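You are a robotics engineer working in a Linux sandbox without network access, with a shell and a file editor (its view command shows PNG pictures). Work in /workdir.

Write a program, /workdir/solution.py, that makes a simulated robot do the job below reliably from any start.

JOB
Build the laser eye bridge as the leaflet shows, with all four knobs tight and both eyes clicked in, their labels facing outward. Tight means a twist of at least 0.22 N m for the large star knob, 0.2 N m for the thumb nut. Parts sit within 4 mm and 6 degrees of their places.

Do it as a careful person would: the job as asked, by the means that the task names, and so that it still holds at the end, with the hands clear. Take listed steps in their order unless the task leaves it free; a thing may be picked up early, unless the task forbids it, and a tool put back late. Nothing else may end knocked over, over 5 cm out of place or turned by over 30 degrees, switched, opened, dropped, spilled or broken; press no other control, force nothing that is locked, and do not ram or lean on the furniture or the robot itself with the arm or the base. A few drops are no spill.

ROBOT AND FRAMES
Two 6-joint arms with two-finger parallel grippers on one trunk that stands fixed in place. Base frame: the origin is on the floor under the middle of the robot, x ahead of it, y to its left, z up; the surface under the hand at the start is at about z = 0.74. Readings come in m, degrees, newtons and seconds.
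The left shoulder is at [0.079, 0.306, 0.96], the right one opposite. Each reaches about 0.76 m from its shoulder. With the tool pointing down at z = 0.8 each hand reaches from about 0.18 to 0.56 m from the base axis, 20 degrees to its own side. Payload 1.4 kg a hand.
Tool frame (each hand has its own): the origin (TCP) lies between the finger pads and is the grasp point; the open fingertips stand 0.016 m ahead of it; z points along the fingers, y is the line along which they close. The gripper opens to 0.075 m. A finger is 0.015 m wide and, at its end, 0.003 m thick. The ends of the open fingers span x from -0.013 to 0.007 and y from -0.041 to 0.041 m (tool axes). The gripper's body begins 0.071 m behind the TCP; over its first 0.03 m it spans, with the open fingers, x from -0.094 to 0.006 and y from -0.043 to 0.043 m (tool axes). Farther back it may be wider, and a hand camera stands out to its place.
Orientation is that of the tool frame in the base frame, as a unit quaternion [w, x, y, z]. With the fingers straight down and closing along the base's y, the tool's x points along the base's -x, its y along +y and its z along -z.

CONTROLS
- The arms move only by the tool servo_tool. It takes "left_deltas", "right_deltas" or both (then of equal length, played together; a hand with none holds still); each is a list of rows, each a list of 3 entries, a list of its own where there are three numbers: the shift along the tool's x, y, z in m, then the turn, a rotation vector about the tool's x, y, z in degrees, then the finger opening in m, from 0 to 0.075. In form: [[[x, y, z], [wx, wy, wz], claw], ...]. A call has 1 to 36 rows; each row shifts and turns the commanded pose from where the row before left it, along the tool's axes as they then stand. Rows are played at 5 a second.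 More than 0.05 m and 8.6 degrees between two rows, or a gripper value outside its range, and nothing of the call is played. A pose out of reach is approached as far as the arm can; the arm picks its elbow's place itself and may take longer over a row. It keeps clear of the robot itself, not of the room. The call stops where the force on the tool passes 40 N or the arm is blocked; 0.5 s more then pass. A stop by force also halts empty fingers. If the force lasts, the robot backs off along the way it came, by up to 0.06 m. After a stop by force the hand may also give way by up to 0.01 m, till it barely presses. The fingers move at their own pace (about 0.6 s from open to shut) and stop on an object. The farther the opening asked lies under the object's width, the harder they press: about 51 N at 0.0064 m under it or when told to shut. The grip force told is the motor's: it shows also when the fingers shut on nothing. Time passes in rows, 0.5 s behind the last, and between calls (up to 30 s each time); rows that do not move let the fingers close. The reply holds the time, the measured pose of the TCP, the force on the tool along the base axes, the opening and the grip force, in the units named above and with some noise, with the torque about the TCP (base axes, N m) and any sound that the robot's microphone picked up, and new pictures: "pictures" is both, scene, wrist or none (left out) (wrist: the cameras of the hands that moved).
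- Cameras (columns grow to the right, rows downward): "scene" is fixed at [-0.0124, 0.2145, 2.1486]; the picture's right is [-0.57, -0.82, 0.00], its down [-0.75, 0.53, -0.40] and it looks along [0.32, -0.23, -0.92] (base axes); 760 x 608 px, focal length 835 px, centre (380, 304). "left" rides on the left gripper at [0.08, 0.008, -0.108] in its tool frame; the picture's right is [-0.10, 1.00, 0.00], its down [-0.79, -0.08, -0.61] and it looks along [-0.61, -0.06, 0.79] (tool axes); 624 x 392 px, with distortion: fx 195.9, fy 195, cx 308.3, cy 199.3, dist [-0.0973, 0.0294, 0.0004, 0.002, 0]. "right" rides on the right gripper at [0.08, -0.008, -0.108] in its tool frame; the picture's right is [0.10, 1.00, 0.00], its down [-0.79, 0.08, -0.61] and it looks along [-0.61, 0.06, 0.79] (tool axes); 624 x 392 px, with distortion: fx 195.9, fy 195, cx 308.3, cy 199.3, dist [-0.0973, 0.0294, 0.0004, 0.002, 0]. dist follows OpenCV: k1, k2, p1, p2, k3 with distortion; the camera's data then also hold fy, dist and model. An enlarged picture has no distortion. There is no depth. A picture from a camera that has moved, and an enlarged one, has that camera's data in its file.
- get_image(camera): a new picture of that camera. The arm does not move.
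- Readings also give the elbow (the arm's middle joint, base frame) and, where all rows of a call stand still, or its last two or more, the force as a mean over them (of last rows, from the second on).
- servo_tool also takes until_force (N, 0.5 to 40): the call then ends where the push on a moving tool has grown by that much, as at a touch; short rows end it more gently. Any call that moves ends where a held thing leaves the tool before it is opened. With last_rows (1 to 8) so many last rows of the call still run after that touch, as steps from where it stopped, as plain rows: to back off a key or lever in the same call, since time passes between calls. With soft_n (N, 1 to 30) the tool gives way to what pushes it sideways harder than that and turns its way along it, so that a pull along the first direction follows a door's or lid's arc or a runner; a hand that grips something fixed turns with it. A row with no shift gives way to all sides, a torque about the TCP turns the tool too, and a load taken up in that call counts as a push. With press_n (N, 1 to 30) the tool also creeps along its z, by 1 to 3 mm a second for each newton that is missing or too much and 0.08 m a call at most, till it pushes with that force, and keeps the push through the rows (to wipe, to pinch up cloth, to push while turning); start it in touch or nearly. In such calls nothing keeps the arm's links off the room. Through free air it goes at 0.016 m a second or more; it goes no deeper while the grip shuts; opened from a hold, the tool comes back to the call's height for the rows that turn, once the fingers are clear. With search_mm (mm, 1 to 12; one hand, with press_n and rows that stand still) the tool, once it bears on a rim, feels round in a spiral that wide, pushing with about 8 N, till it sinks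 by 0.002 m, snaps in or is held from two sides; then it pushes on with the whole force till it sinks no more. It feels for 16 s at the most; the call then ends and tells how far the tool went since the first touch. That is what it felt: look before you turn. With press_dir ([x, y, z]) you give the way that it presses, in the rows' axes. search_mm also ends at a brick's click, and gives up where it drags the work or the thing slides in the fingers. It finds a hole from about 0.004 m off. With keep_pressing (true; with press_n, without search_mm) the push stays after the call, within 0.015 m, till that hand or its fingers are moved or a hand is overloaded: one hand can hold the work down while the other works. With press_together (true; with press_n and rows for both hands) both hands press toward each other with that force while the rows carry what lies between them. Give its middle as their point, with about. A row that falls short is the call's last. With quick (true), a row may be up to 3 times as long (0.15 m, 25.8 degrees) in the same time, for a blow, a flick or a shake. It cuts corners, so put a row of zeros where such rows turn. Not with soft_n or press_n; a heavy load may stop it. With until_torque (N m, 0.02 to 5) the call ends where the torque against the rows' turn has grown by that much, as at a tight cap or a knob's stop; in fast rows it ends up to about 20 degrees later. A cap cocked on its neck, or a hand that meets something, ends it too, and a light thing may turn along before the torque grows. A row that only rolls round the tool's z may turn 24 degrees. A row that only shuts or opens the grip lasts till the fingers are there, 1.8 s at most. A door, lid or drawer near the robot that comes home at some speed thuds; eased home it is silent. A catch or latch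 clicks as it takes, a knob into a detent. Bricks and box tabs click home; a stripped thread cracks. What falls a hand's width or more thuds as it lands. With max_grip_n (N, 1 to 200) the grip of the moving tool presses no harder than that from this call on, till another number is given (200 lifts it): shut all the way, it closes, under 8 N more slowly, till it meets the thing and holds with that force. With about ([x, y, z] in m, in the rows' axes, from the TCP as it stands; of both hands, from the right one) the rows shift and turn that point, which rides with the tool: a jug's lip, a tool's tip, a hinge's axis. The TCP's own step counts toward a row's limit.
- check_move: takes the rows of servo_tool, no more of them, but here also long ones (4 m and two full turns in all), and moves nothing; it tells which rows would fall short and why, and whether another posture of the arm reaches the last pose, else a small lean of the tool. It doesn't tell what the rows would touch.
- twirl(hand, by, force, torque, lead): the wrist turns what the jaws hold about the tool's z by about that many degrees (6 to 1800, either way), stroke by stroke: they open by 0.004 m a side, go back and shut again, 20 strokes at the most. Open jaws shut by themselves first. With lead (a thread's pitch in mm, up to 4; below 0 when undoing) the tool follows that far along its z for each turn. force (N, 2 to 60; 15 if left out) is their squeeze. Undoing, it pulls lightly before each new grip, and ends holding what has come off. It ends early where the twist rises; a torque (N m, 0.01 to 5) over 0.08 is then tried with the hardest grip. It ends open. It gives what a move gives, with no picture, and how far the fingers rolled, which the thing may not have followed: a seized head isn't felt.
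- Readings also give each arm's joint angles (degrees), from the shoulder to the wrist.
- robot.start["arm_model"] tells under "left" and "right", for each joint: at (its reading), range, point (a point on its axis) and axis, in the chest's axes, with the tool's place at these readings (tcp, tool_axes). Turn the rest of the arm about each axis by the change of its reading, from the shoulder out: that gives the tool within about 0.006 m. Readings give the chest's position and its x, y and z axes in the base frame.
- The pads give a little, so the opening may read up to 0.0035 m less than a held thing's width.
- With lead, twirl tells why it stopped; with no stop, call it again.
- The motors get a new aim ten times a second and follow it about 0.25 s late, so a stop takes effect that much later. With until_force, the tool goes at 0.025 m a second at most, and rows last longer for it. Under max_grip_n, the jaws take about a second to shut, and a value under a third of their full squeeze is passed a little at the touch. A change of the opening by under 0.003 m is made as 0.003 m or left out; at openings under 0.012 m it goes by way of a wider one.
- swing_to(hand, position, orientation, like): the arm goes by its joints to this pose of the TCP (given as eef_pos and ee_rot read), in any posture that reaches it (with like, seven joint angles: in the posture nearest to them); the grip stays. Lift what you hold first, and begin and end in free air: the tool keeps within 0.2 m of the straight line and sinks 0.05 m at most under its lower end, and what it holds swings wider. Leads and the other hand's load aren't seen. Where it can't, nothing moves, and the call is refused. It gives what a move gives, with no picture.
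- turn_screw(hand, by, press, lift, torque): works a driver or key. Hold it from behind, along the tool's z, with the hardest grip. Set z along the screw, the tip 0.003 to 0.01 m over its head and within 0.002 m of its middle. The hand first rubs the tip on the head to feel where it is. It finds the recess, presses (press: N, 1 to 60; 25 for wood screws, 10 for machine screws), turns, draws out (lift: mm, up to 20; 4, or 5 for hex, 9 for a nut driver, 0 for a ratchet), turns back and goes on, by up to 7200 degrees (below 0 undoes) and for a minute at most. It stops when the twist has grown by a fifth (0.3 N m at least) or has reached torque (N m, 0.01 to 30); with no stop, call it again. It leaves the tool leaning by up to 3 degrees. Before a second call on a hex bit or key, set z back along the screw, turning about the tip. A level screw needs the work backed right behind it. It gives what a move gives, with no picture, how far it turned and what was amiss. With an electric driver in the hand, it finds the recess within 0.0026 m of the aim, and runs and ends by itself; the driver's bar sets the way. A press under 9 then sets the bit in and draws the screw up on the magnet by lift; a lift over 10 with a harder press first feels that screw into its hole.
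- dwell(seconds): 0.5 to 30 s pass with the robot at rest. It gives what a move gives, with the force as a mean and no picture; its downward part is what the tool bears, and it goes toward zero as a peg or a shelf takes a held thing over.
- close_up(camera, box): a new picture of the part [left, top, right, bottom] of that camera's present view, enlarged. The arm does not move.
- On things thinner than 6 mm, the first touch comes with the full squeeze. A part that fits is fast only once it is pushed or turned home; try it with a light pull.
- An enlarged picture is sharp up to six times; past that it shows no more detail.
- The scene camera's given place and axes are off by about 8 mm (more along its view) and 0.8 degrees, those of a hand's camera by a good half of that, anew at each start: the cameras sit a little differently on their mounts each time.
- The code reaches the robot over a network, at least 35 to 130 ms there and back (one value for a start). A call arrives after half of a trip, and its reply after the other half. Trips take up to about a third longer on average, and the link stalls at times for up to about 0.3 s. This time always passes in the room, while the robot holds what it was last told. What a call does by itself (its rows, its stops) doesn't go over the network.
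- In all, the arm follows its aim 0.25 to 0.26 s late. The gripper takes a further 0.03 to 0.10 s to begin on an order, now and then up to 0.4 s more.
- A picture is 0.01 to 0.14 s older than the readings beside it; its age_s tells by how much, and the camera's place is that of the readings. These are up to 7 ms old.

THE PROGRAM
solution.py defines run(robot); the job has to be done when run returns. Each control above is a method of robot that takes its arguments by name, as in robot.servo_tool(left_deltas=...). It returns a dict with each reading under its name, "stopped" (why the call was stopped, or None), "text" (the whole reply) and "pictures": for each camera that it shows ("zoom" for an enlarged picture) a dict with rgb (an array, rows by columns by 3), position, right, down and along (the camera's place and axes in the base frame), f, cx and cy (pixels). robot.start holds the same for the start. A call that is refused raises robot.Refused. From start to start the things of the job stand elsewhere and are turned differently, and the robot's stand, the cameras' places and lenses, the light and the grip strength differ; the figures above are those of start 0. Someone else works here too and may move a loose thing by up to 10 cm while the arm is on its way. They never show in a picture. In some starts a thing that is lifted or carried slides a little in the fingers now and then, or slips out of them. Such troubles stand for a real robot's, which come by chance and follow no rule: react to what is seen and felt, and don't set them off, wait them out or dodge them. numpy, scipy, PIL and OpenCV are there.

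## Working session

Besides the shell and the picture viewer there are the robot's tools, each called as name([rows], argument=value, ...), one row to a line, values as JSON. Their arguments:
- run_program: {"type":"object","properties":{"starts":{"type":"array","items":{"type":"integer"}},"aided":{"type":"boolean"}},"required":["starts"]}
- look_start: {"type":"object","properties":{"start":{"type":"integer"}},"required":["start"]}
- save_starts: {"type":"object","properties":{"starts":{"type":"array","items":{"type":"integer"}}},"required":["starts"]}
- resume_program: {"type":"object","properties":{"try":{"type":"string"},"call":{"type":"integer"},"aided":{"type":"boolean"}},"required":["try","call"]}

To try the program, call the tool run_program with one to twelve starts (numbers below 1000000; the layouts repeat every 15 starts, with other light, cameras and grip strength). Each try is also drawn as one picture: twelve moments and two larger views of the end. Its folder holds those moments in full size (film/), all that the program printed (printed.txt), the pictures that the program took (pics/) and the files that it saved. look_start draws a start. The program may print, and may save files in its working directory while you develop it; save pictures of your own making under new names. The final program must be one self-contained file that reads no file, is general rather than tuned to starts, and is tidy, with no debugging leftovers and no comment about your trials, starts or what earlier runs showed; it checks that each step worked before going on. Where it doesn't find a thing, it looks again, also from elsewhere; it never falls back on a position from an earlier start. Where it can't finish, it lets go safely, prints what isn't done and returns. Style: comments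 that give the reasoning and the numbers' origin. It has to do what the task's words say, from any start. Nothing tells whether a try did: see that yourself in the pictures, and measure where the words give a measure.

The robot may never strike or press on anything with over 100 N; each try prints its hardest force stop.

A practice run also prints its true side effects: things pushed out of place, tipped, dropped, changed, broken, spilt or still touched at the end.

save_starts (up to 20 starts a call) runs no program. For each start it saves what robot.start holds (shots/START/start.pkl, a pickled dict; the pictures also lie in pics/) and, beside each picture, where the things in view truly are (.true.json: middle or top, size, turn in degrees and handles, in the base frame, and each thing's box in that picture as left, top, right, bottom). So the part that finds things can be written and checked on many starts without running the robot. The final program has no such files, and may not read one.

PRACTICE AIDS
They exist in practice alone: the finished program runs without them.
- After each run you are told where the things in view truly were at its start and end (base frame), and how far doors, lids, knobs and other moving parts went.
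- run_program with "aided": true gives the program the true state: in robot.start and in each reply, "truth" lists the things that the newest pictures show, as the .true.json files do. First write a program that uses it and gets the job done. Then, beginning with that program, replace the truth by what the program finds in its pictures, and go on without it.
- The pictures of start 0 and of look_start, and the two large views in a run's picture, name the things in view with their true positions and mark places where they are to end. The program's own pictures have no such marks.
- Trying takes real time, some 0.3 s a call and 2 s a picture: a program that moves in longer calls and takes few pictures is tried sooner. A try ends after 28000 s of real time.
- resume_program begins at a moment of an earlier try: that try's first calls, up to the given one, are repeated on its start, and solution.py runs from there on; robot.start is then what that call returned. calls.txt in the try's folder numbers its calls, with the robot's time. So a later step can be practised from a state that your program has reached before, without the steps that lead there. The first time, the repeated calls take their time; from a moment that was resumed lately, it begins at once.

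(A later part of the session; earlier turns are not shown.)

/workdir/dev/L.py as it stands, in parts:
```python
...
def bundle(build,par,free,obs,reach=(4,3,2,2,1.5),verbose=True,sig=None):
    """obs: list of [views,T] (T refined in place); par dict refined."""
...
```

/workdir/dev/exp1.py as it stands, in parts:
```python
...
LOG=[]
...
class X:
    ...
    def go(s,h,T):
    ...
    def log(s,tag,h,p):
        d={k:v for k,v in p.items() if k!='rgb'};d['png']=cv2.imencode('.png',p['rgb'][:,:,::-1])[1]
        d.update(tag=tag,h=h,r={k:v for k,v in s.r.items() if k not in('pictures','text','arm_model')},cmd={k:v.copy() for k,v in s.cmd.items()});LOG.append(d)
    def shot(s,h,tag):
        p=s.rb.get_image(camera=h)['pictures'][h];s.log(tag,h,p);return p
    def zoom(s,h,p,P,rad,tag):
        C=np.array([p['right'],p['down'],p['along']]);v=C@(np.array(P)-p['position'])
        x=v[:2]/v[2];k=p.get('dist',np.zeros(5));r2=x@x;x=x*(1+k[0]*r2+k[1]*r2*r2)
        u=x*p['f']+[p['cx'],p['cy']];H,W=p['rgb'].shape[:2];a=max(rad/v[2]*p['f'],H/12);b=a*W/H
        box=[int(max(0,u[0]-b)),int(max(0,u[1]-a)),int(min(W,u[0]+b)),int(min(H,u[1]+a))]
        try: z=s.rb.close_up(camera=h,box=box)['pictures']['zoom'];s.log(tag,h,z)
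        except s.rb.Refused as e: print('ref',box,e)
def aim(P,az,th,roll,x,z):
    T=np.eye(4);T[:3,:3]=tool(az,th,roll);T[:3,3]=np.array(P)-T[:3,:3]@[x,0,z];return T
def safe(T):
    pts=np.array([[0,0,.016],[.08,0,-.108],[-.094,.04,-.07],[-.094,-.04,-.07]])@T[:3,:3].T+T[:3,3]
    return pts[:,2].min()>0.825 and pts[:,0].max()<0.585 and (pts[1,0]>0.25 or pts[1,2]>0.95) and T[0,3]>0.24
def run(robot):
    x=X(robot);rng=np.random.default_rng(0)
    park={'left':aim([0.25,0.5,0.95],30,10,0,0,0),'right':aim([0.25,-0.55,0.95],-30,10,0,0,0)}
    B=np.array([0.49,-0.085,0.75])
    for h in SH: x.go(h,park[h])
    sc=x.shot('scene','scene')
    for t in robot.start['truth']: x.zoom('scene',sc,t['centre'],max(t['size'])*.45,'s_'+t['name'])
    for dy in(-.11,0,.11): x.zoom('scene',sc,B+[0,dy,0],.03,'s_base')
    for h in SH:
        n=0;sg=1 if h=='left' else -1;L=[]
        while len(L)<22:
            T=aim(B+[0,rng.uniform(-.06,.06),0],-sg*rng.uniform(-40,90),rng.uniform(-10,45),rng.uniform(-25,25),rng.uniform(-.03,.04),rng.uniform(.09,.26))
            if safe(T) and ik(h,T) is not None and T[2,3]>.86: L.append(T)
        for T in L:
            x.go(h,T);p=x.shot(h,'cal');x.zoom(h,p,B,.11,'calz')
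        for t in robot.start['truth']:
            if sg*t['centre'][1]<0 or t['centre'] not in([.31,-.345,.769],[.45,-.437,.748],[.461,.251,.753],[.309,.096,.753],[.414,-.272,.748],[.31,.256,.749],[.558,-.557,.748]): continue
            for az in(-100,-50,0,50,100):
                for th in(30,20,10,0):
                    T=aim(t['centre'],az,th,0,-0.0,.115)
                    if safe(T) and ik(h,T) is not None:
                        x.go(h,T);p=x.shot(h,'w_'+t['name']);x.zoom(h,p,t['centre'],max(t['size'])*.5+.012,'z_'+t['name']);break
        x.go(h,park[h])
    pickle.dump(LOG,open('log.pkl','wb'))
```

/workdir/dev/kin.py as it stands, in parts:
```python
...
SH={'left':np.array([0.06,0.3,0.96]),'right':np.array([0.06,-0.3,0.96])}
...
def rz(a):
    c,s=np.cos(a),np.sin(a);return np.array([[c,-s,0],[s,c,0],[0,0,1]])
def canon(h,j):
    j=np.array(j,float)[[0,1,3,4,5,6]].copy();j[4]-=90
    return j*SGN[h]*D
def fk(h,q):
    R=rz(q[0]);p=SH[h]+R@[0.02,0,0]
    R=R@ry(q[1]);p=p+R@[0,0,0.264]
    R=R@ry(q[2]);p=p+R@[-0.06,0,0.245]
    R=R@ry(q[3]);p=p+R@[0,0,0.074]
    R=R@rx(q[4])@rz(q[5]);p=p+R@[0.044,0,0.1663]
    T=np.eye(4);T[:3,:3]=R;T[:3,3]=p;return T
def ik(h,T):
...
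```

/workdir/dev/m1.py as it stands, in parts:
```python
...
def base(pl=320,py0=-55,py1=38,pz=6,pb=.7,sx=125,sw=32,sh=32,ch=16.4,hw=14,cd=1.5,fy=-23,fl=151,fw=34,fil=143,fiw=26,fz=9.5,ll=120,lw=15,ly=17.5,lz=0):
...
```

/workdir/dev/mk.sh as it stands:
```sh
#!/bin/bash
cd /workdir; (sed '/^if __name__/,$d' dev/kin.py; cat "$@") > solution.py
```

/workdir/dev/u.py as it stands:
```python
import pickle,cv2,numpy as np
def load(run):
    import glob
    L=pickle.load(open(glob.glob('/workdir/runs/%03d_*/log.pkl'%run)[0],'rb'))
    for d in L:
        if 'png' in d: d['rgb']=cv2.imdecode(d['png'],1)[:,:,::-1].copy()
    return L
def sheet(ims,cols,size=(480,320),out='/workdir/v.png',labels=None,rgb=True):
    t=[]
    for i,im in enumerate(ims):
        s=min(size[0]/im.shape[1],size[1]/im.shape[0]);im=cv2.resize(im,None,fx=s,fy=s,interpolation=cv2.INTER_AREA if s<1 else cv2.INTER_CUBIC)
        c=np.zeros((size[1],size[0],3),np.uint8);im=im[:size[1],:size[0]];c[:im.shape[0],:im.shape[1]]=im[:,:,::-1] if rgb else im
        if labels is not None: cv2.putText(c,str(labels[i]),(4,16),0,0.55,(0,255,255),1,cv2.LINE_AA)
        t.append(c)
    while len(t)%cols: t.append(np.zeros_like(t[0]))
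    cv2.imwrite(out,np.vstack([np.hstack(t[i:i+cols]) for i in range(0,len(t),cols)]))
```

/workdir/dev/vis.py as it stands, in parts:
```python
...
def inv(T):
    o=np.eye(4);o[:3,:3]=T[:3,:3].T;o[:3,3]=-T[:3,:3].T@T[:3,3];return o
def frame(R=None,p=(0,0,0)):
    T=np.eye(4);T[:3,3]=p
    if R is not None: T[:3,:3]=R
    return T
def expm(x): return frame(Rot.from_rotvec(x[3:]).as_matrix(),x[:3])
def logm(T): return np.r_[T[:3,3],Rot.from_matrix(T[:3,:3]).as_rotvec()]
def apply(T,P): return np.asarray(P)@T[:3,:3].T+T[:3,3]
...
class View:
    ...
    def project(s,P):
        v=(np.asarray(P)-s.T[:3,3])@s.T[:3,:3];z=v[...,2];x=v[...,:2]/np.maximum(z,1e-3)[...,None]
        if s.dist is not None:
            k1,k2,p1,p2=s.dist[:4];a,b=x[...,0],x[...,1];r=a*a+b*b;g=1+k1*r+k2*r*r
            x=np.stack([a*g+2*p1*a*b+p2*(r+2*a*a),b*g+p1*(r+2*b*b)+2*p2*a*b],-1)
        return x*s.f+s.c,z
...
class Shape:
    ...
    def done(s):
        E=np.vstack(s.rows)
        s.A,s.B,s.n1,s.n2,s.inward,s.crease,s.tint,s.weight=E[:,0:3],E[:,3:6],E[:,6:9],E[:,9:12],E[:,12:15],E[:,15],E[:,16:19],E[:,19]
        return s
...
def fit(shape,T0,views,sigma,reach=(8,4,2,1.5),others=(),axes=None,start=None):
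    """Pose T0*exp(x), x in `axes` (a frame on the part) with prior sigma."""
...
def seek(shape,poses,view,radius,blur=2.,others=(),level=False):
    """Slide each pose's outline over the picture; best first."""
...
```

View /workdir/v.png

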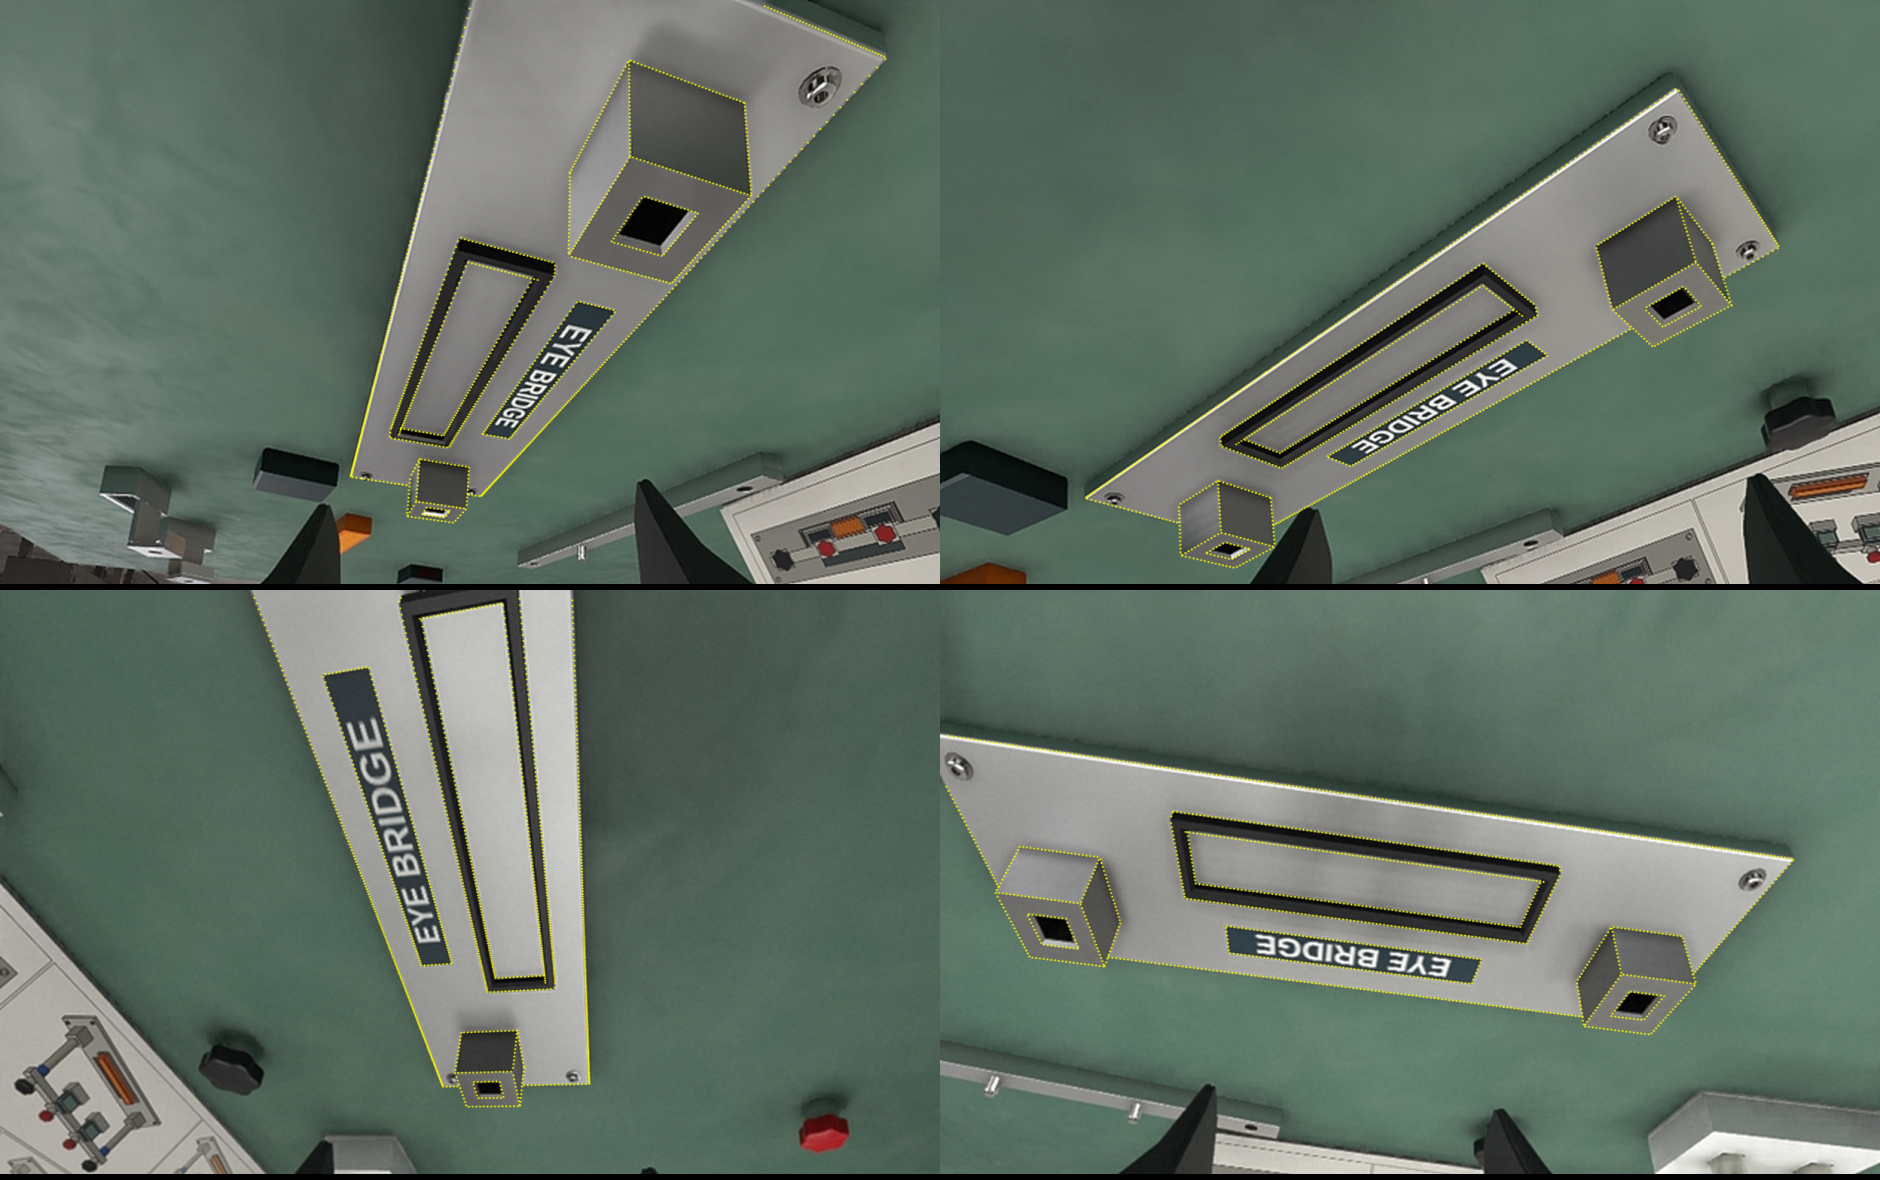

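```bash
cd /workdir/dev; cat > m2.py <<'E'
from L import *
from m1 import base
import inspect
par,Ts=pickle.load(open('m1.pkl','rb'))
L=load(4);T0=frame(rz(-90*D),[.508,-.095,.74]);obs=[];I=[]
B=base(**par).done();S=[1e3,1e3,1e3,1/D,1/D,1/D]
for i,d in enumerate(L):
    if d['tag']=='cal':
        v=View(d);z=View(L[i+1])
        c=seek(B,[T0@frame(rz(a*D)) for a in(-6,-3,0,3,6)],v,30,3)
        T,q,n,C=fit(B,c[0][1],[v],[.02]*3+[.1]*3,(8,6,4,3,2,1.5))
        T,q,n,C=fit(B,T,[v,z],[.02]*3+[.1]*3,(4,3,2,1.5))
        obs.append([[z],T]);I.append(i)
for it in range(2): bundle(base,par,[k for k in par if k not in('sx','pz','hw','cd')],obs,(2,2,1.5,1.5))
B=base(**par).done();out=[];DD=[]
for i,o in zip(I,obs):
    v=View(L[i]);z=o[0][0];T=o[1];T2,q,n,C=fit(B,T,[v],[.02]*3+[.1]*3,(2,1.5,1.5));_,q2,n2,C2=fit(B,T,[z],[.02]*3+[.1]*3,(1.5,))
    Pc=inv(z.T)@T;Pw=inv(v.T)@T2
    DD.append(np.r_[(Pw[:3,3]-Pc[:3,3])*1e3,Rot.from_matrix(Pw[:3,:3]@Pc[:3,:3].T).as_rotvec()/D,q,q2,v.project(T2[:3,3])[0]-v.project(T[:3,3])[0],logm(inv(v.T)@z.T)[:3]*1e3])
    out.append(dict(h=L[i]['h'],r=L[i]['r'],cmd=L[i]['cmd'],read=z.read,P=Pc,C=C2))
DD=np.array(DD);print(np.median(DD,0));print(DD.std(0));print(DD.min(0))
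pickle.dump((par,out),open('m2.pkl','wb'))
E
python3 m2.py
cat > m3.py <<'E'
from L import *
from scipy.optimize import least_squares
par,O=pickle.load(open('m2.pkl','rb'))
def nomcam(h):
    s=1 if h=='left' else -1
    return frame(Rot.from_matrix(np.array([[-.0975*s,.9952,0],[-.7866,-.0771*s,-.6126],[-.6097,-.0597*s,.7904]]).T).as_matrix(),[.08,.0075*s,-.1086])
def chain(h,q):
    P=[];A=[];R=np.eye(3);p=SH[h].copy()
    for i,(ax,f,off) in enumerate([(2,rz,[.02,0,0]),(1,ry,[0,0,.264]),(1,ry,[-.06,0,.245]),(1,ry,[0,0,.074]),(0,rx,[0,0,0]),(2,rz,[.044,0,.1663])]):
        P.append(p);A.append(R[:,ax]);R=R@f(q[i]);p=p+R@off
    return np.array(P),np.array(A),frame(R,p)
def grav(h,q):
    P,A,T=chain(h,q);cs=[(P[1]+P[2])/2,(P[2]+P[3])/2,P[4],apply(T,[-.035,0,-.08])];m=[1.4,1.0,.8,.8];first=[1,2,3,5]
    return np.array([sum(mm*9.81*np.cross(c-P[i],[0,0,-1])@A[i] for c,mm,f in zip(cs,m,first) if f>=i) for i in range(6)])
for o in O:
    h=o['h'];o['qj']=canon(h,o['r'][h+'_joint angles']);o['q']=ik(h,o['read']@inv(nomcam(h)));o['qc']=ik(h,o['cmd'][h]);o['g']=grav(h,o['q'])
for h in SH:
    X=[o for o in O if o['h']==h]
    print(h,'q-qj',np.mean([o['q']-o['qj'] for o in X],0)/D,np.std([o['q']-o['qj'] for o in X],0)/D)
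    print(' q-qc',np.mean([o['qj']-o['qc'] for o in X],0)/D,np.std([o['qj']-o['qc'] for o in X],0)/D)
    print(' g',np.mean([o['g'] for o in X],0),np.std([o['g'] for o in X],0))
    for a,b in zip([None]+X,X): b['dir']=np.sign(b['qc']-a['qc']) if a else np.zeros(6)
def res(x,mode,show=False):
    B=frame(rz(-90*D+x[3]),[.508+x[0],-.095+x[1],.74]);out=[]
    for o in O:
        y=x[4:].reshape(2,-1)[int(o['h']=='right')];q=o['q']+y[:6]
        if 'g' in mode: q=q+y[12:18]*o['g']
        if 'b' in mode: q=q+y[18:24]*o['dir']
        if 's' in mode: q=q+y[24:30]*(o['q']-np.array([0,.8,1.4,.6,0,0]))
        C=fk(o['h'],q)@nomcam(o['h'])@expm(y[6:12]);E=logm(inv(C)@B@inv(o['P']));
        out.append(np.r_[(inv(C)@B)[:3,3]-o['P'][:3,3],E[3:]]*[1e3,1e3,1e3,1/D,1/D,1/D])
    out=np.array(out)
    if show: return out
    sg=np.r_[[3*D]*6,[.005]*3,[.5*D]*3,[1*D]*6,[1*D]*6,[.03]*6]
    return np.r_[(out/[.3,.3,.3,.1,.1,.1]).ravel(),(x[4:].reshape(2,-1)/sg).ravel(),x[2]]
for mode in['','g','b','s','gb','gbs']:
    s=least_squares(res,np.zeros(64),args=(mode,),loss='soft_l1');r=res(s.x,mode,True)
    print(mode,'rms',r.std(0),s.x[:4]*[1e3,1e3,1,1/D])
    for y in s.x[4:].reshape(2,-1): print('  ',y[:6]/D,y[6:9]*1e3,y[9:12]/D,y[12:18]/D if 'g' in mode else '',y[18:24]/D if 'b' in mode else '',y[24:]*100 if 's' in mode else '')
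E
python3 m3.py
```

```text
med 0.097 pl=319.05(0.03) py0=-54.35(0.01) py1=39.29(0.02) pb=0.62(0.01) sw=32.04(0.01) sh=33.97(0.01) ch=15.29(0.02) fy=-22.52(0.01) fl=149.88(0.02) fw=33.81(0.01) fil=141.49(0.02) fiw=25.43(0.01) fz=10.91(0.01) ll=119.81(0.02) lw=15.78(0.01) ly=18.08(0.01) lz=0.10(0.01)
med 0.093 pl=319.05(0.03) py0=-54.35(0.01) py1=39.29(0.02) pb=0.62(0.01) sw=32.04(0.01) sh=33.97(0.01) ch=15.30(0.02) fy=-22.52(0.01) fl=149.88(0.02) fw=33.81(0.01) fil=141.47(0.02) fiw=25.41(0.01) fz=10.91(0.01) ll=119.81(0.02) lw=15.78(0.01) ly=18.08(0.01) lz=0.09(0.01)
[-0.03  0.15  0.02 -0.33 -0.03 -0.01  0.97  0.94 -0.03  0.1   0.    0.    0.  ]
[0.08 0.12 0.28 0.19 0.1  0.18 0.05 0.06 0.05 0.05 0.02 0.01 0.01]
[-0.18 -0.07 -1.04 -0.85 -0.18 -0.4   0.69  0.67 -0.12 -0.02  0.    0.   -0.08]
left q-qj [ 0.02 -0.02  0.12  0.01 -0.05  0.05] [0.05 0.07 0.11 0.07 0.04 0.06]
 q-qc [ 0.02  0.02  0.23 -0.14  0.11  0.03] [0.24 0.81 0.68 0.54 0.37 0.36]
 g [ 0.   10.87  5.77  0.69 -0.01  0.  ] [0.   1.44 0.15 0.22 0.19 0.01]
right q-qj [ 0.01  0.07 -0.17  0.06 -0.05  0.05] [0.06 0.04 0.06 0.05 0.05 0.05]
 q-qc [-0.06 -0.18  0.3  -0.1  -0.02 -0.02] [0.23 0.68 0.44 0.39 0.4  0.36]
 g [0.   9.18 5.59 0.57 0.   0.  ] [0.   1.73 0.2  0.3  0.1  0.  ]
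 rms [0.85 0.83 1.28 0.16 0.15 0.11] [ 1.19  9.21 -0.    1.85]
   [ 2.07  0.06  0.6   2.12 -0.41  0.16] [-2.08 -1.44  0.56] [ 0.36 -0.38 -0.19]   
   [ 0.38 -0.17  0.79 -2.71 -2.84 -0.42] [-2.37  2.35 -5.02] [ 0.02 -0.11 -0.04]   
g rms [0.82 0.68 1.27 0.15 0.14 0.11] [0.46 8.87 0.   1.75]
   [ 2.   -0.42  1.6   2.1  -0.39  0.2 ] [-2.02 -2.54  1.4 ] [ 0.31 -0.38 -0.19] [ 0.    0.03 -0.18  0.39  0.29  0.07]  
   [ 0.4  -1.09  0.92 -2.57 -2.81 -0.3 ] [-2.05  0.28 -3.71] [ 0.05 -0.12 -0.05] [-0.    0.06 -0.03  0.46 -0.22  0.07]  
b rms [0.35 0.57 1.17 0.17 0.16 0.09] [ 0.93  9.14 -0.    1.75]
   [ 2.06  0.34  0.29  2.2  -0.4   0.21] [-2.01 -1.33 -0.89] [ 0.27 -0.41 -0.21]  [-0.16 -0.02  0.01 -0.03 -0.11 -0.05] 
   [ 0.42 -0.02  0.6  -2.66 -2.81 -0.3 ] [-1.87  2.11 -6.  ] [-0.01 -0.13 -0.06]  [-0.15 -0.02 -0.05 -0.04 -0.06 -0.04] 
s rms [0.76 0.71 1.26 0.15 0.14 0.12] [ 1.02 10.39 -0.    1.88]
   [ 2.07 -0.12  0.69  2.34 -0.41  0.19] [-1.89 -2.37  0.96] [ 0.28 -0.39 -0.2 ]   [-0.17  0.25 -0.1  -0.42 -0.36  0.04]
   [ 0.85 -0.01  0.42 -2.39 -2.84 -0.34] [-1.89  1.54 -5.32] [-0.02 -0.14 -0.06]   [-1.42 -0.13 -0.4  -0.72 -0.41 -0.15]
gb rms [0.35 0.49 1.15 0.15 0.15 0.09] [ 0.59  9.39 -0.    1.76]
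   [ 2.05 -0.16  0.82  2.26 -0.39  0.21] [-2.02 -2.68  0.19] [ 0.18 -0.4  -0.2 ] [ 0.    0.03 -0.1   0.36  0.56  0.04] [-0.16 -0.03  0.01 -0.02 -0.1  -0.04] 
   [ 0.48 -0.59  1.02 -2.54 -2.78 -0.26] [-1.89  0.6  -4.86] [-0.03 -0.13 -0.06] [ 0.    0.04 -0.1   0.41  0.04  0.09] [-0.15 -0.02 -0.04 -0.03 -0.07 -0.04] 
gbs rms [0.32 0.46 1.14 0.16 0.14 0.09] [ 0.74 10.06  0.    1.8 ]
   [ 2.09 -0.12  1.5   1.78 -0.38  0.23] [-1.98 -2.23  0.05] [ 0.12 -0.4  -0.2 ] [-0.    0.02 -0.18  0.79 -1.09 -0.02] [-0.16 -0.03  0.01 -0.02 -0.1  -0.01] [-0.07  0.04 -0.03  0.59 -1.68 -0.06]
   [ 0.63 -0.23  0.7  -2.45 -2.78 -0.25] [-1.82  0.79 -5.04] [-0.07 -0.14 -0.07] [-0.    0.02 -0.07  0.34 -0.72 -0.04] [-0.14 -0.03 -0.04 -0.03 -0.06 -0.01] [-0.38  0.08 -0.11 -0.17 -1.02 -0.14]
```

```bash
cd /workdir/dev; sed -i 's/^for mode in.*/for mode in["gb"]:/' m3.py; cat >> m3.py <<'E'
x=s.x;B=frame(rz(-90*D+x[3]),[.508+x[0],-.095+x[1],.74])
for o in O:
    y=x[4:].reshape(2,-1)[int(o['h']=='right')];h=o['h']
    T=B@inv(o['P'])@inv(nomcam(h)@expm(y[6:12]));q=ik(h,T)
    if q is None: continue
    Tm=fk(h,o['q']+y[:6]+y[12:18]*o['g'])
    print(h[0],(o['q']/D).round(0),'err',(T[:3,3]-Tm[:3,3])*1e3,Rot.from_matrix(T[:3,:3]@Tm[:3,:3].T).as_rotvec()/D,'qc-q',(o['qc']-o['qj'])/D)
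E
python3 m3.py | tail -45
```

```text
   [ 0.48 -0.59  1.02 -2.54 -2.78 -0.26] [-1.89  0.6  -4.86] [-0.03 -0.13 -0.06] [ 0.    0.04 -0.1   0.41  0.04  0.09] [-0.15 -0.02 -0.04 -0.03 -0.07 -0.04] 
l [-30.  37.  87.  25.  28.  31.] err [ 0.78 -7.98  0.49] [ 0.72 -0.21  0.34] qc-q [ 0.08  0.69 -0.19 -0.86  0.39  0.25]
l [-44.  20.  93.  38. -12. -21.] err [ 0.51  0.44 -0.72] [-0.08  0.03  0.09] qc-q [-0.4  -0.88  0.5   0.36 -0.62 -0.57]
l [-39.  26.  87.  39.   8.  36.] err [-0.59 -0.92  0.45] [ 0.04 -0.02 -0.1 ] qc-q [ 0.32  0.28 -0.12  0.09  0.13  0.47]
l [-39.  58.  43.  61. -10. -25.] err [0.64 0.46 0.62] [-0.04 -0.06  0.2 ] qc-q [-0.17  0.45  0.07  0.02 -0.33 -0.02]
l [-55.  47.  66.  60. -36. -98.] err [ 0.18  1.22 -1.45] [ 0.01 -0.12  0.02] qc-q [-0.31 -1.08  0.69 -0.09 -0.63 -0.43]
l [-25.  42.  58.  64.  28.  48.] err [-0.08 -1.22  0.3 ] [ 0.08 -0.01 -0.11] qc-q [ 0.15 -0.57 -0.48  0.19  0.41  0.37]
l [-35.  32.  71.  55.  13.  50.] err [ 0.14  0.68 -0.14] [ 0.07 -0.07  0.15] qc-q [-0.19 -0.66 -0.04 -0.13 -0.41  0.2 ]
l [-36.  55.  38.  70.  14.  44.] err [0.29 1.37 0.43] [ 0.16 -0.22  0.19] qc-q [-0.32  1.45 -1.87  1.35  0.04 -0.59]
l [-40.  10. 119.   9.  -1. -23.] err [ 0.78  1.82 -0.53] [-0.16  0.12 -0.06] qc-q [-0.25 -0.66  0.39 -0.35 -0.4  -0.08]
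l [-52.  36.  64.  59. -22. -48.] err [ 0.13  0.27 -0.56] [ 0.01 -0.09  0.14] qc-q [-0.21  1.15 -1.46  1.17 -0.5  -0.52]
l [-34.  51.  46.  60.  26.  45.] err [-0.84 -0.6   0.6 ] [ 0.17 -0.04 -0.11] qc-q [ 0.14  0.55 -0.12 -0.02  0.32  0.16]
l [-34.  40.  80.  31.  16.  16.] err [-0.21 -5.8  -0.47] [ 0.55 -0.07  0.13] qc-q [ 0.15 -0.8   0.18 -0.19 -0.22 -0.15]
l [-48.  12. 111.  23. -15. -11.] err [ 0.4   1.18 -0.57] [-0.13  0.11  0.  ] qc-q [-0.43 -0.48  0.03 -0.15 -0.72 -0.54]
l [-40.  47.  59.  52.  -9. -40.] err [-0.99 -1.54  0.52] [ 0.05 -0.13 -0.1 ] qc-q [ 0.31  1.04 -0.91  0.6   0.22 -0.17]
l [-37.  34.  77.  47.   3. -16.] err [-0.26 -0.97 -0.18] [ 0.11  0.03 -0.04] qc-q [ 0.16 -0.68 -0.23  0.23  0.06  0.38]
l [-24.  44.  61.  54.  36.  42.] err [-0.12 -0.57  0.83] [ 0.04  0.05 -0.16] qc-q [ 0.2   0.45 -0.06  0.19  0.38  0.11]
l [-60.  47.  69.  50. -41. -89.] err [ 0.28  1.33 -1.21] [ 0.01 -0.14 -0.02] qc-q [-0.15  0.19  0.42 -0.14 -0.47 -0.35]
l [-42.  45.  69.  43.   7.  26.] err [-0.4  -0.88 -0.23] [ 0.15  0.04 -0.08] qc-q [ 0.22 -0.71 -0.59  0.06  0.17  0.27]
l [-39.  42.  76.  37.   9.  38.] err [-0.33 -0.97 -0.3 ] [ 0.11  0.   -0.11] qc-q [ 0.31 -1.07  0.48 -0.48  0.25  0.46]
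l [-50.  28.  94.  18.  -9.   1.] err [ 0.02  1.45 -0.92] [-0.06  0.13 -0.03] qc-q [-0.08 -0.96  0.44 -0.44 -0.21 -0.12]
l [-31.  29.  92.  31.  19.  53.] err [-0.14 -0.72  0.88] [ 0.03 -0.11 -0.12] qc-q [ 0.18  0.74 -0.84  0.64  0.07  0.51]
l [-54.  46.  58.  60. -29. -77.] err [-0.01  0.99 -0.76] [-0.   -0.16  0.05] qc-q [-0.19  1.08 -1.43  1.09 -0.45 -0.39]
r [ 27.  20. 108.  22.  -5.  -7.] err [ 0.39 -1.04 -0.03] [-0.03 -0.   -0.04] qc-q [ 0.24  0.57  0.07 -0.22  0.28  0.19]
r [ 19.  15.  98.  44. -14. -44.] err [-0.33  1.21  0.31] [-0.13  0.07  0.09] qc-q [-0.24 -0.75 -0.2   0.15 -0.45 -0.18]
r [ 19.  26.  87.  49. -20. -53.] err [ 0.39 -0.52  0.3 ] [-0.28  0.01 -0.23] qc-q [ 0.28  0.45 -0.33  0.14 -0.33 -0.06]
r [ 31.  59.  40.  79.  -1. -56.] err [-0.08 -1.02 -0.02] [-0.32 -0.05 -0.35] qc-q [ 0.28  0.96 -0.9   0.35  0.39 -0.17]
r [ 24.  26.  80.  56.  -3. -18.] err [-0.43  1.54 -0.19] [-0.2  -0.09  0.1 ] qc-q [-0.17 -0.63  0.43 -0.31 -0.12  0.48]
r [31. 25. 99. 34.  8. 23.] err [ 0.33 -1.17 -0.52] [-0.03  0.1  -0.03] qc-q [ 0.19 -0.51  0.22 -0.25  0.37  0.46]
r [ 24.  15.  88.  56.  -6. -20.] err [-0.31  1.82 -0.45] [-0.16 -0.01  0.08] qc-q [-0.11 -0.56 -0.78  0.44 -0.12 -0.12]
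r [ 27.  -8. 125.  28.  -0.   8.] err [ 0.82 -1.1  -0.52] [0.03 0.13 0.1 ] qc-q [ 0.43 -0.4   0.28 -0.38  0.84  0.53]
r [ 21.  27.  82.  57. -11. -54.] err [-0.53  1.21  0.41] [-0.18 -0.05  0.04] qc-q [-0.17  0.69 -0.5   0.12 -0.39 -0.13]
r [23. 37. 73. 63. 12. 74.] err [ 0.15 -1.14  0.26] [ 0.15 -0.05 -0.13] qc-q [ 0.21  0.71 -0.47  0.05  0.16  0.32]
r [ 29.  13. 128.  -6.   5.  19.] err [ 0.66 -1.81  0.31] [0.01 0.03 0.07] qc-q [ 0.2  -0.47  0.05 -0.27 -0.37 -0.35]
r [28. 28. 72. 69.  9. 41.] err [-1.14  1.29 -0.22] [ 0.01 -0.07  0.17] qc-q [-0.3   0.73 -0.71  0.56  0.26  0.37]
r [32. 45. 67. 53.  9. 35.] err [ 0.24 -1.47 -0.68] [-0.04 -0.05 -0.15] qc-q [ 0.16  0.83 -0.75 -0.29  0.12 -0.35]
r [ 17.  29.  87.  47. -13. -17.] err [-0.22  1.05  0.1 ] [-0.13 -0.01  0.08] qc-q [-0.28 -0.67  0.11  0.09 -0.42 -0.22]
r [30. 31. 87. 42. 16. 26.] err [-0.07 -0.97 -0.46] [ 0.09 -0.09 -0.01] qc-q [ 0.28  0.88 -0.67 -0.15  0.35  0.19]
r [25. 56. 43. 79.  0. -3.] err [-0.62  0.93  0.08] [-0.22 -0.17 -0.05] qc-q [-0.06  1.03 -0.8   0.37 -0.08 -0.29]
r [ 31.   5. 125.  14.  18.  21.] err [ 0.7  -0.84 -0.13] [0.1  0.06 0.18] qc-q [ 0.3  -0.51  0.41 -0.66  0.65  0.33]
r [33. 27. 95. 29.  5. -0.] err [ 0.38 -1.24 -0.86] [-0.1  -0.12 -0.15] qc-q [ 0.17  0.83 -0.88  0.51 -0.47 -0.53]
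r [ 10.  19.  96.  45. -18. -32.] err [0.28 0.95 0.6 ] [ 0.06 -0.02  0.08] qc-q [-0.22 -0.4  -0.15  0.77 -0.45 -0.49]
r [23. 24. 99. 32.  3.  1.] err [ 0.47 -0.66  0.42] [ 0.1  -0.11 -0.06] qc-q [ 0.11  0.93 -0.21 -0.21  0.25  0.09]
r [  9.  15. 102.  45. -19. -49.] err [0.25 0.96 0.71] [ 0.06 -0.    0.05] qc-q [-0.27 -0.5  -0.03  0.65 -0.52 -0.42]
r [41. 33. 67. 65. 23. 49.] err [-0.47 -0.13 -1.42] [-0.1  -0.08 -0.07] qc-q [ 0.21  0.86 -0.89  0.67  0.47  0.73]
```

```bash
cd /workdir; python3 - <<'E'
s=open('dev/exp1.py').read()
s=s[:s.index('def run(robot)')]
open('dev/xlib.py','w').write(s)
E
cat > dev/exp2.py <<'E'
def run(robot):
    x=X(robot);rng=np.random.default_rng(1)
    side=robot.start['pictures']['scene']['position'][2]<1.3
    park={'left':aim([0.25,0.5,0.95],30,10,0,0,0),'right':aim([0.25,-0.55,0.95],-30,10,0,0,0)}
    B=np.array([0.49,0.13,0.75])
    for h in SH: x.go(h,park[h])
    for h in SH:
        sg=1 if h=='left' else -1;L=[]
        while len(L)<(12 if h=='left' else 8):
            T=aim(B+[0,rng.uniform(-.06,.06),0],-sg*rng.uniform(-80,110),rng.uniform(-10,45),rng.uniform(-25,25),rng.uniform(-.03,.02),rng.uniform(.14,.26))
            if safe(T) and ik(h,T) is not None and T[2,3]>.86: L.append(T)
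        for T in L:
            x.go(h,T);p=x.shot(h,'cal');x.zoom(h,p,B,.13,'calz')
        x.go(h,park[h])
        for w in(0.075,0.05,0.025,0.0):
            x.w[h]=w;x.go(h,park[h]);x.log('fing',h,robot.close_up(camera=h,box=[225,160,395,266])['pictures']['zoom'])
        x.w[h]=0.075
    h='left'
    if side:
        sc=x.shot('scene','scene');x.zoom('scene',sc,B,.06,'s_base')
        for az,th in((10,0),(-80,0),(100,0),(10,45)):
            for w in(0.075,0.0):
                x.w[h]=w;T=aim([.36,.3,.86],az,th,0,0,0);x.go(h,T)
                sc=x.shot('scene','hand');x.zoom('scene',sc,T[:3,3]+T[:3,:3]@[-.01,0,-.09],.125,'handz')
    else:
        for az,th in((0,55),(30,45),(-30,50),(0,75),(0,35),(45,70)):
            for P in([.63,.36,.88],[.63,.42,.86]):
                T=aim(P,az,th,0,0.0,.075)
                if x.go(h,T): p=x.shot(h,'w_post');x.zoom(h,p,P,.025,'z_post');x.zoom(h,p,[P[0],P[1],.82],.08,'z_post')
        x.go(h,aim([.4,.3,.93],0,10,0,0,0))
        for az in(-80,-40,0):
            for P in([.345-.01,.086+.1,.757],[.345,.086,.757]):
                T=aim(P,az,15,0,0.0,.115)
                if x.go(h,T): p=x.shot(h,'w_bar');x.zoom(h,p,P,.04,'z_bar');x.zoom(h,p,[.345,.086,.757],.11,'z_bar')
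        x.w[h]=0
        for th in(10,40):
            x.go(h,aim([.4,.38,.85],10,th,0,0,0))
            for z in list(range(780,660,-12))+list(range(680,800,20)):
                x.go(h,aim([.4,.38,z/1e3],10,th,0,0,0));r=x.r;LOG.append(dict(tag='press',h=h,r={k:v for k,v in r.items() if k!='pictures'},cmd=dict(x.cmd)))
                if r['stopped']: break
    pickle.dump(LOG,open('log.pkl','wb'))
E
dev/mk.sh dev/xlib.py dev/exp2.py
```

```text
(no output)
```

run_program(starts=[8,10])

```text
start 8: the program ran to its end; ended at 216 s after 180 calls; force stops 1, the hardest at 44 N; side effects: none; picture: runs/005_start8/film.png
truly, at the start (base frame, m): cross bar middle [0.345, 0.086, 0.754], turned -84.0 degrees; bridge post middle [0.63, 0.42, 0.823], turned -90.0 degrees; height spacer middle [0.564, 0.223, 0.749], turned 147.0 degrees; sensor hanger middle [0.489, -0.425, 0.769], turned -51.0 degrees; bridge post middle [0.63, 0.36, 0.823], turned -90.0 degrees; height spacer middle [0.679, 0.275, 0.749], turned 72.0 degrees; sensor hanger middle [0.455, -0.103, 0.769], turned -22.0 degrees; reflector strip middle [0.443, -0.286, 0.748], turned 69.0 degrees; large star knob middle [0.426, 0.11, 0.753], turned -17.0 degrees; thumb nut middle [0.525, 0.43, 0.753], turned -111.0 degrees; laser eye middle [0.762, -0.323, 0.748], turned -75.0 degrees; large star knob middle [0.579, 0.173, 0.753], turned 83.0 degrees; thumb nut middle [0.741, 0.272, 0.753], turned 42.0 degrees; laser eye middle [0.556, -0.092, 0.748], turned -113.0 degrees
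truly, at the end (base frame, m): cross bar middle [0.345, 0.086, 0.754], turned -84.0 degrees; bridge post middle [0.63, 0.42, 0.823], turned -90.0 degrees; height spacer middle [0.564, 0.223, 0.749], turned 147.0 degrees; sensor hanger middle [0.489, -0.425, 0.769], turned -51.0 degrees; bridge post middle [0.63, 0.36, 0.823], turned -90.0 degrees; height spacer middle [0.679, 0.275, 0.749], turned 72.0 degrees; sensor hanger middle [0.455, -0.103, 0.769], turned -22.0 degrees; reflector strip middle [0.443, -0.286, 0.748], turned 69.0 degrees; large star knob middle [0.426, 0.11, 0.753], turned -17.0 degrees; thumb nut middle [0.525, 0.43, 0.753], turned -111.0 degrees; laser eye middle [0.762, -0.323, 0.748], turned -75.0 degrees; large star knob middle [0.579, 0.173, 0.753], turned 83.0 degrees; thumb nut middle [0.741, 0.272, 0.753], turned 42.0 degrees; laser eye middle [0.556, -0.092, 0.748], turned -113.0 degrees
STOP stopped in row 2 (left hand): the force on the tool passed its limit at 44 N (the readings are from after the stop); the commanded pose is now the measured one

start 10: the program ran to its end; ended at 149 s after 106 calls; force stops 0; side effects: none; picture: runs/005_start10/film.png
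truly, at the start (base frame, m): cross bar middle [0.698, -0.297, 0.754], turned -106.0 degrees; bridge post middle [0.63, 0.42, 0.823], turned -90.0 degrees; height spacer middle [0.545, 0.503, 0.749], turned -38.0 degrees; sensor hanger middle [0.416, 0.013, 0.769], turned 172.0 degrees; bridge post middle [0.63, 0.36, 0.823], turned -90.0 degrees; height spacer middle [0.597, 0.114, 0.749], turned 66.0 degrees; sensor hanger middle [0.477, -0.179, 0.769], turned -65.0 degrees; reflector strip middle [0.559, -0.338, 0.748], turned 56.0 degrees; large star knob middle [0.474, 0.361, 0.753], turned -66.0 degrees; thumb nut middle [0.357, 0.172, 0.753], turned -75.0 degrees; laser eye middle [0.38, -0.106, 0.748], turned -136.0 degrees; large star knob middle [0.66, 0.498, 0.753], turned 24.0 degrees; thumb nut middle [0.595, 0.215, 0.753], turned -179.0 degrees; laser eye middle [0.227, -0.124, 0.748], turned -179.0 degrees
truly, at the end (base frame, m): cross bar middle [0.698, -0.297, 0.754], turned -106.0 degrees; bridge post middle [0.63, 0.42, 0.823], turned -90.0 degrees; height spacer middle [0.545, 0.503, 0.749], turned -38.0 degrees; sensor hanger middle [0.416, 0.013, 0.769], turned 172.0 degrees; bridge post middle [0.63, 0.36, 0.823], turned -90.0 degrees; height spacer middle [0.597, 0.114, 0.749], turned 66.0 degrees; sensor hanger middle [0.477, -0.179, 0.769], turned -65.0 degrees; reflector strip middle [0.559, -0.338, 0.748], turned 56.0 degrees; large star knob middle [0.474, 0.361, 0.753], turned -66.0 degrees; thumb nut middle [0.357, 0.172, 0.753], turned -75.0 degrees; laser eye middle [0.38, -0.106, 0.748], turned -136.0 degrees; large star knob middle [0.66, 0.498, 0.753], turned 24.0 degrees; thumb nut middle [0.595, 0.215, 0.753], turned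 -179.0 degrees; laser eye middle [0.227, -0.124, 0.748], turned -179.0 degrees
```

```bash
cd /workdir/dev; ls -l --time-style=full-iso ../runs; python3 -c "
from L import *
L=load(6)
I=[i for i,d in enumerate(L) if d['tag'] in('handz',)]
sheet([L[i]['rgb'] for i in I[:6]],3,(660,528),labels=I)
L=load(5)
I=[i for i,d in enumerate(L) if d['tag'] in('z_post','z_bar')]
print(I);I=I[:8:]+I[-10::3]
sheet([L[i]['rgb'] for i in I],4,(480,300),'../v1.png',labels=I)
for d in L:
  if d['tag']=='press':
    r=d['r'];print(d['cmd']['left'][2,3].round(3),r['left_eef_pos'],np.array(r.get('left_mean force')),r['left_moment'],(ik('left',d['cmd']['left'])-canon('left',r['left_joint angles']))/D,r['stopped'])
"
```

```text
total 20
drwxr-xr-x 4 agent agent 4096 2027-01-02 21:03:58.324826469 +0000 001_start0
drwxr-xr-x 4 agent agent 4096 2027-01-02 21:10:41.316843466 +0000 003_start0
drwxr-xr-x 4 agent agent 4096 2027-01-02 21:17:24.064860454 +0000 004_start0
drwxr-xr-x 4 agent agent 4096 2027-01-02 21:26:33.600883632 +0000 005_start10
drwxr-xr-x 4 agent agent 4096 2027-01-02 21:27:17.040885464 +0000 005_start8Traceback (most recent call last):
  File "<string>", line 3, in <module>
    L=load(6)
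  File "/workdir/dev/u.py", line 4, in load
    L=pickle.load(open(glob.glob('/workdir/runs/%03d_*/log.pkl'%run)[0],'rb'))
                       ~~~~~~~~~~~~~~~~~~~~~~~~~~~~~~~~~~~~~~~~~~~~~^^^
IndexError: list index out of range
```

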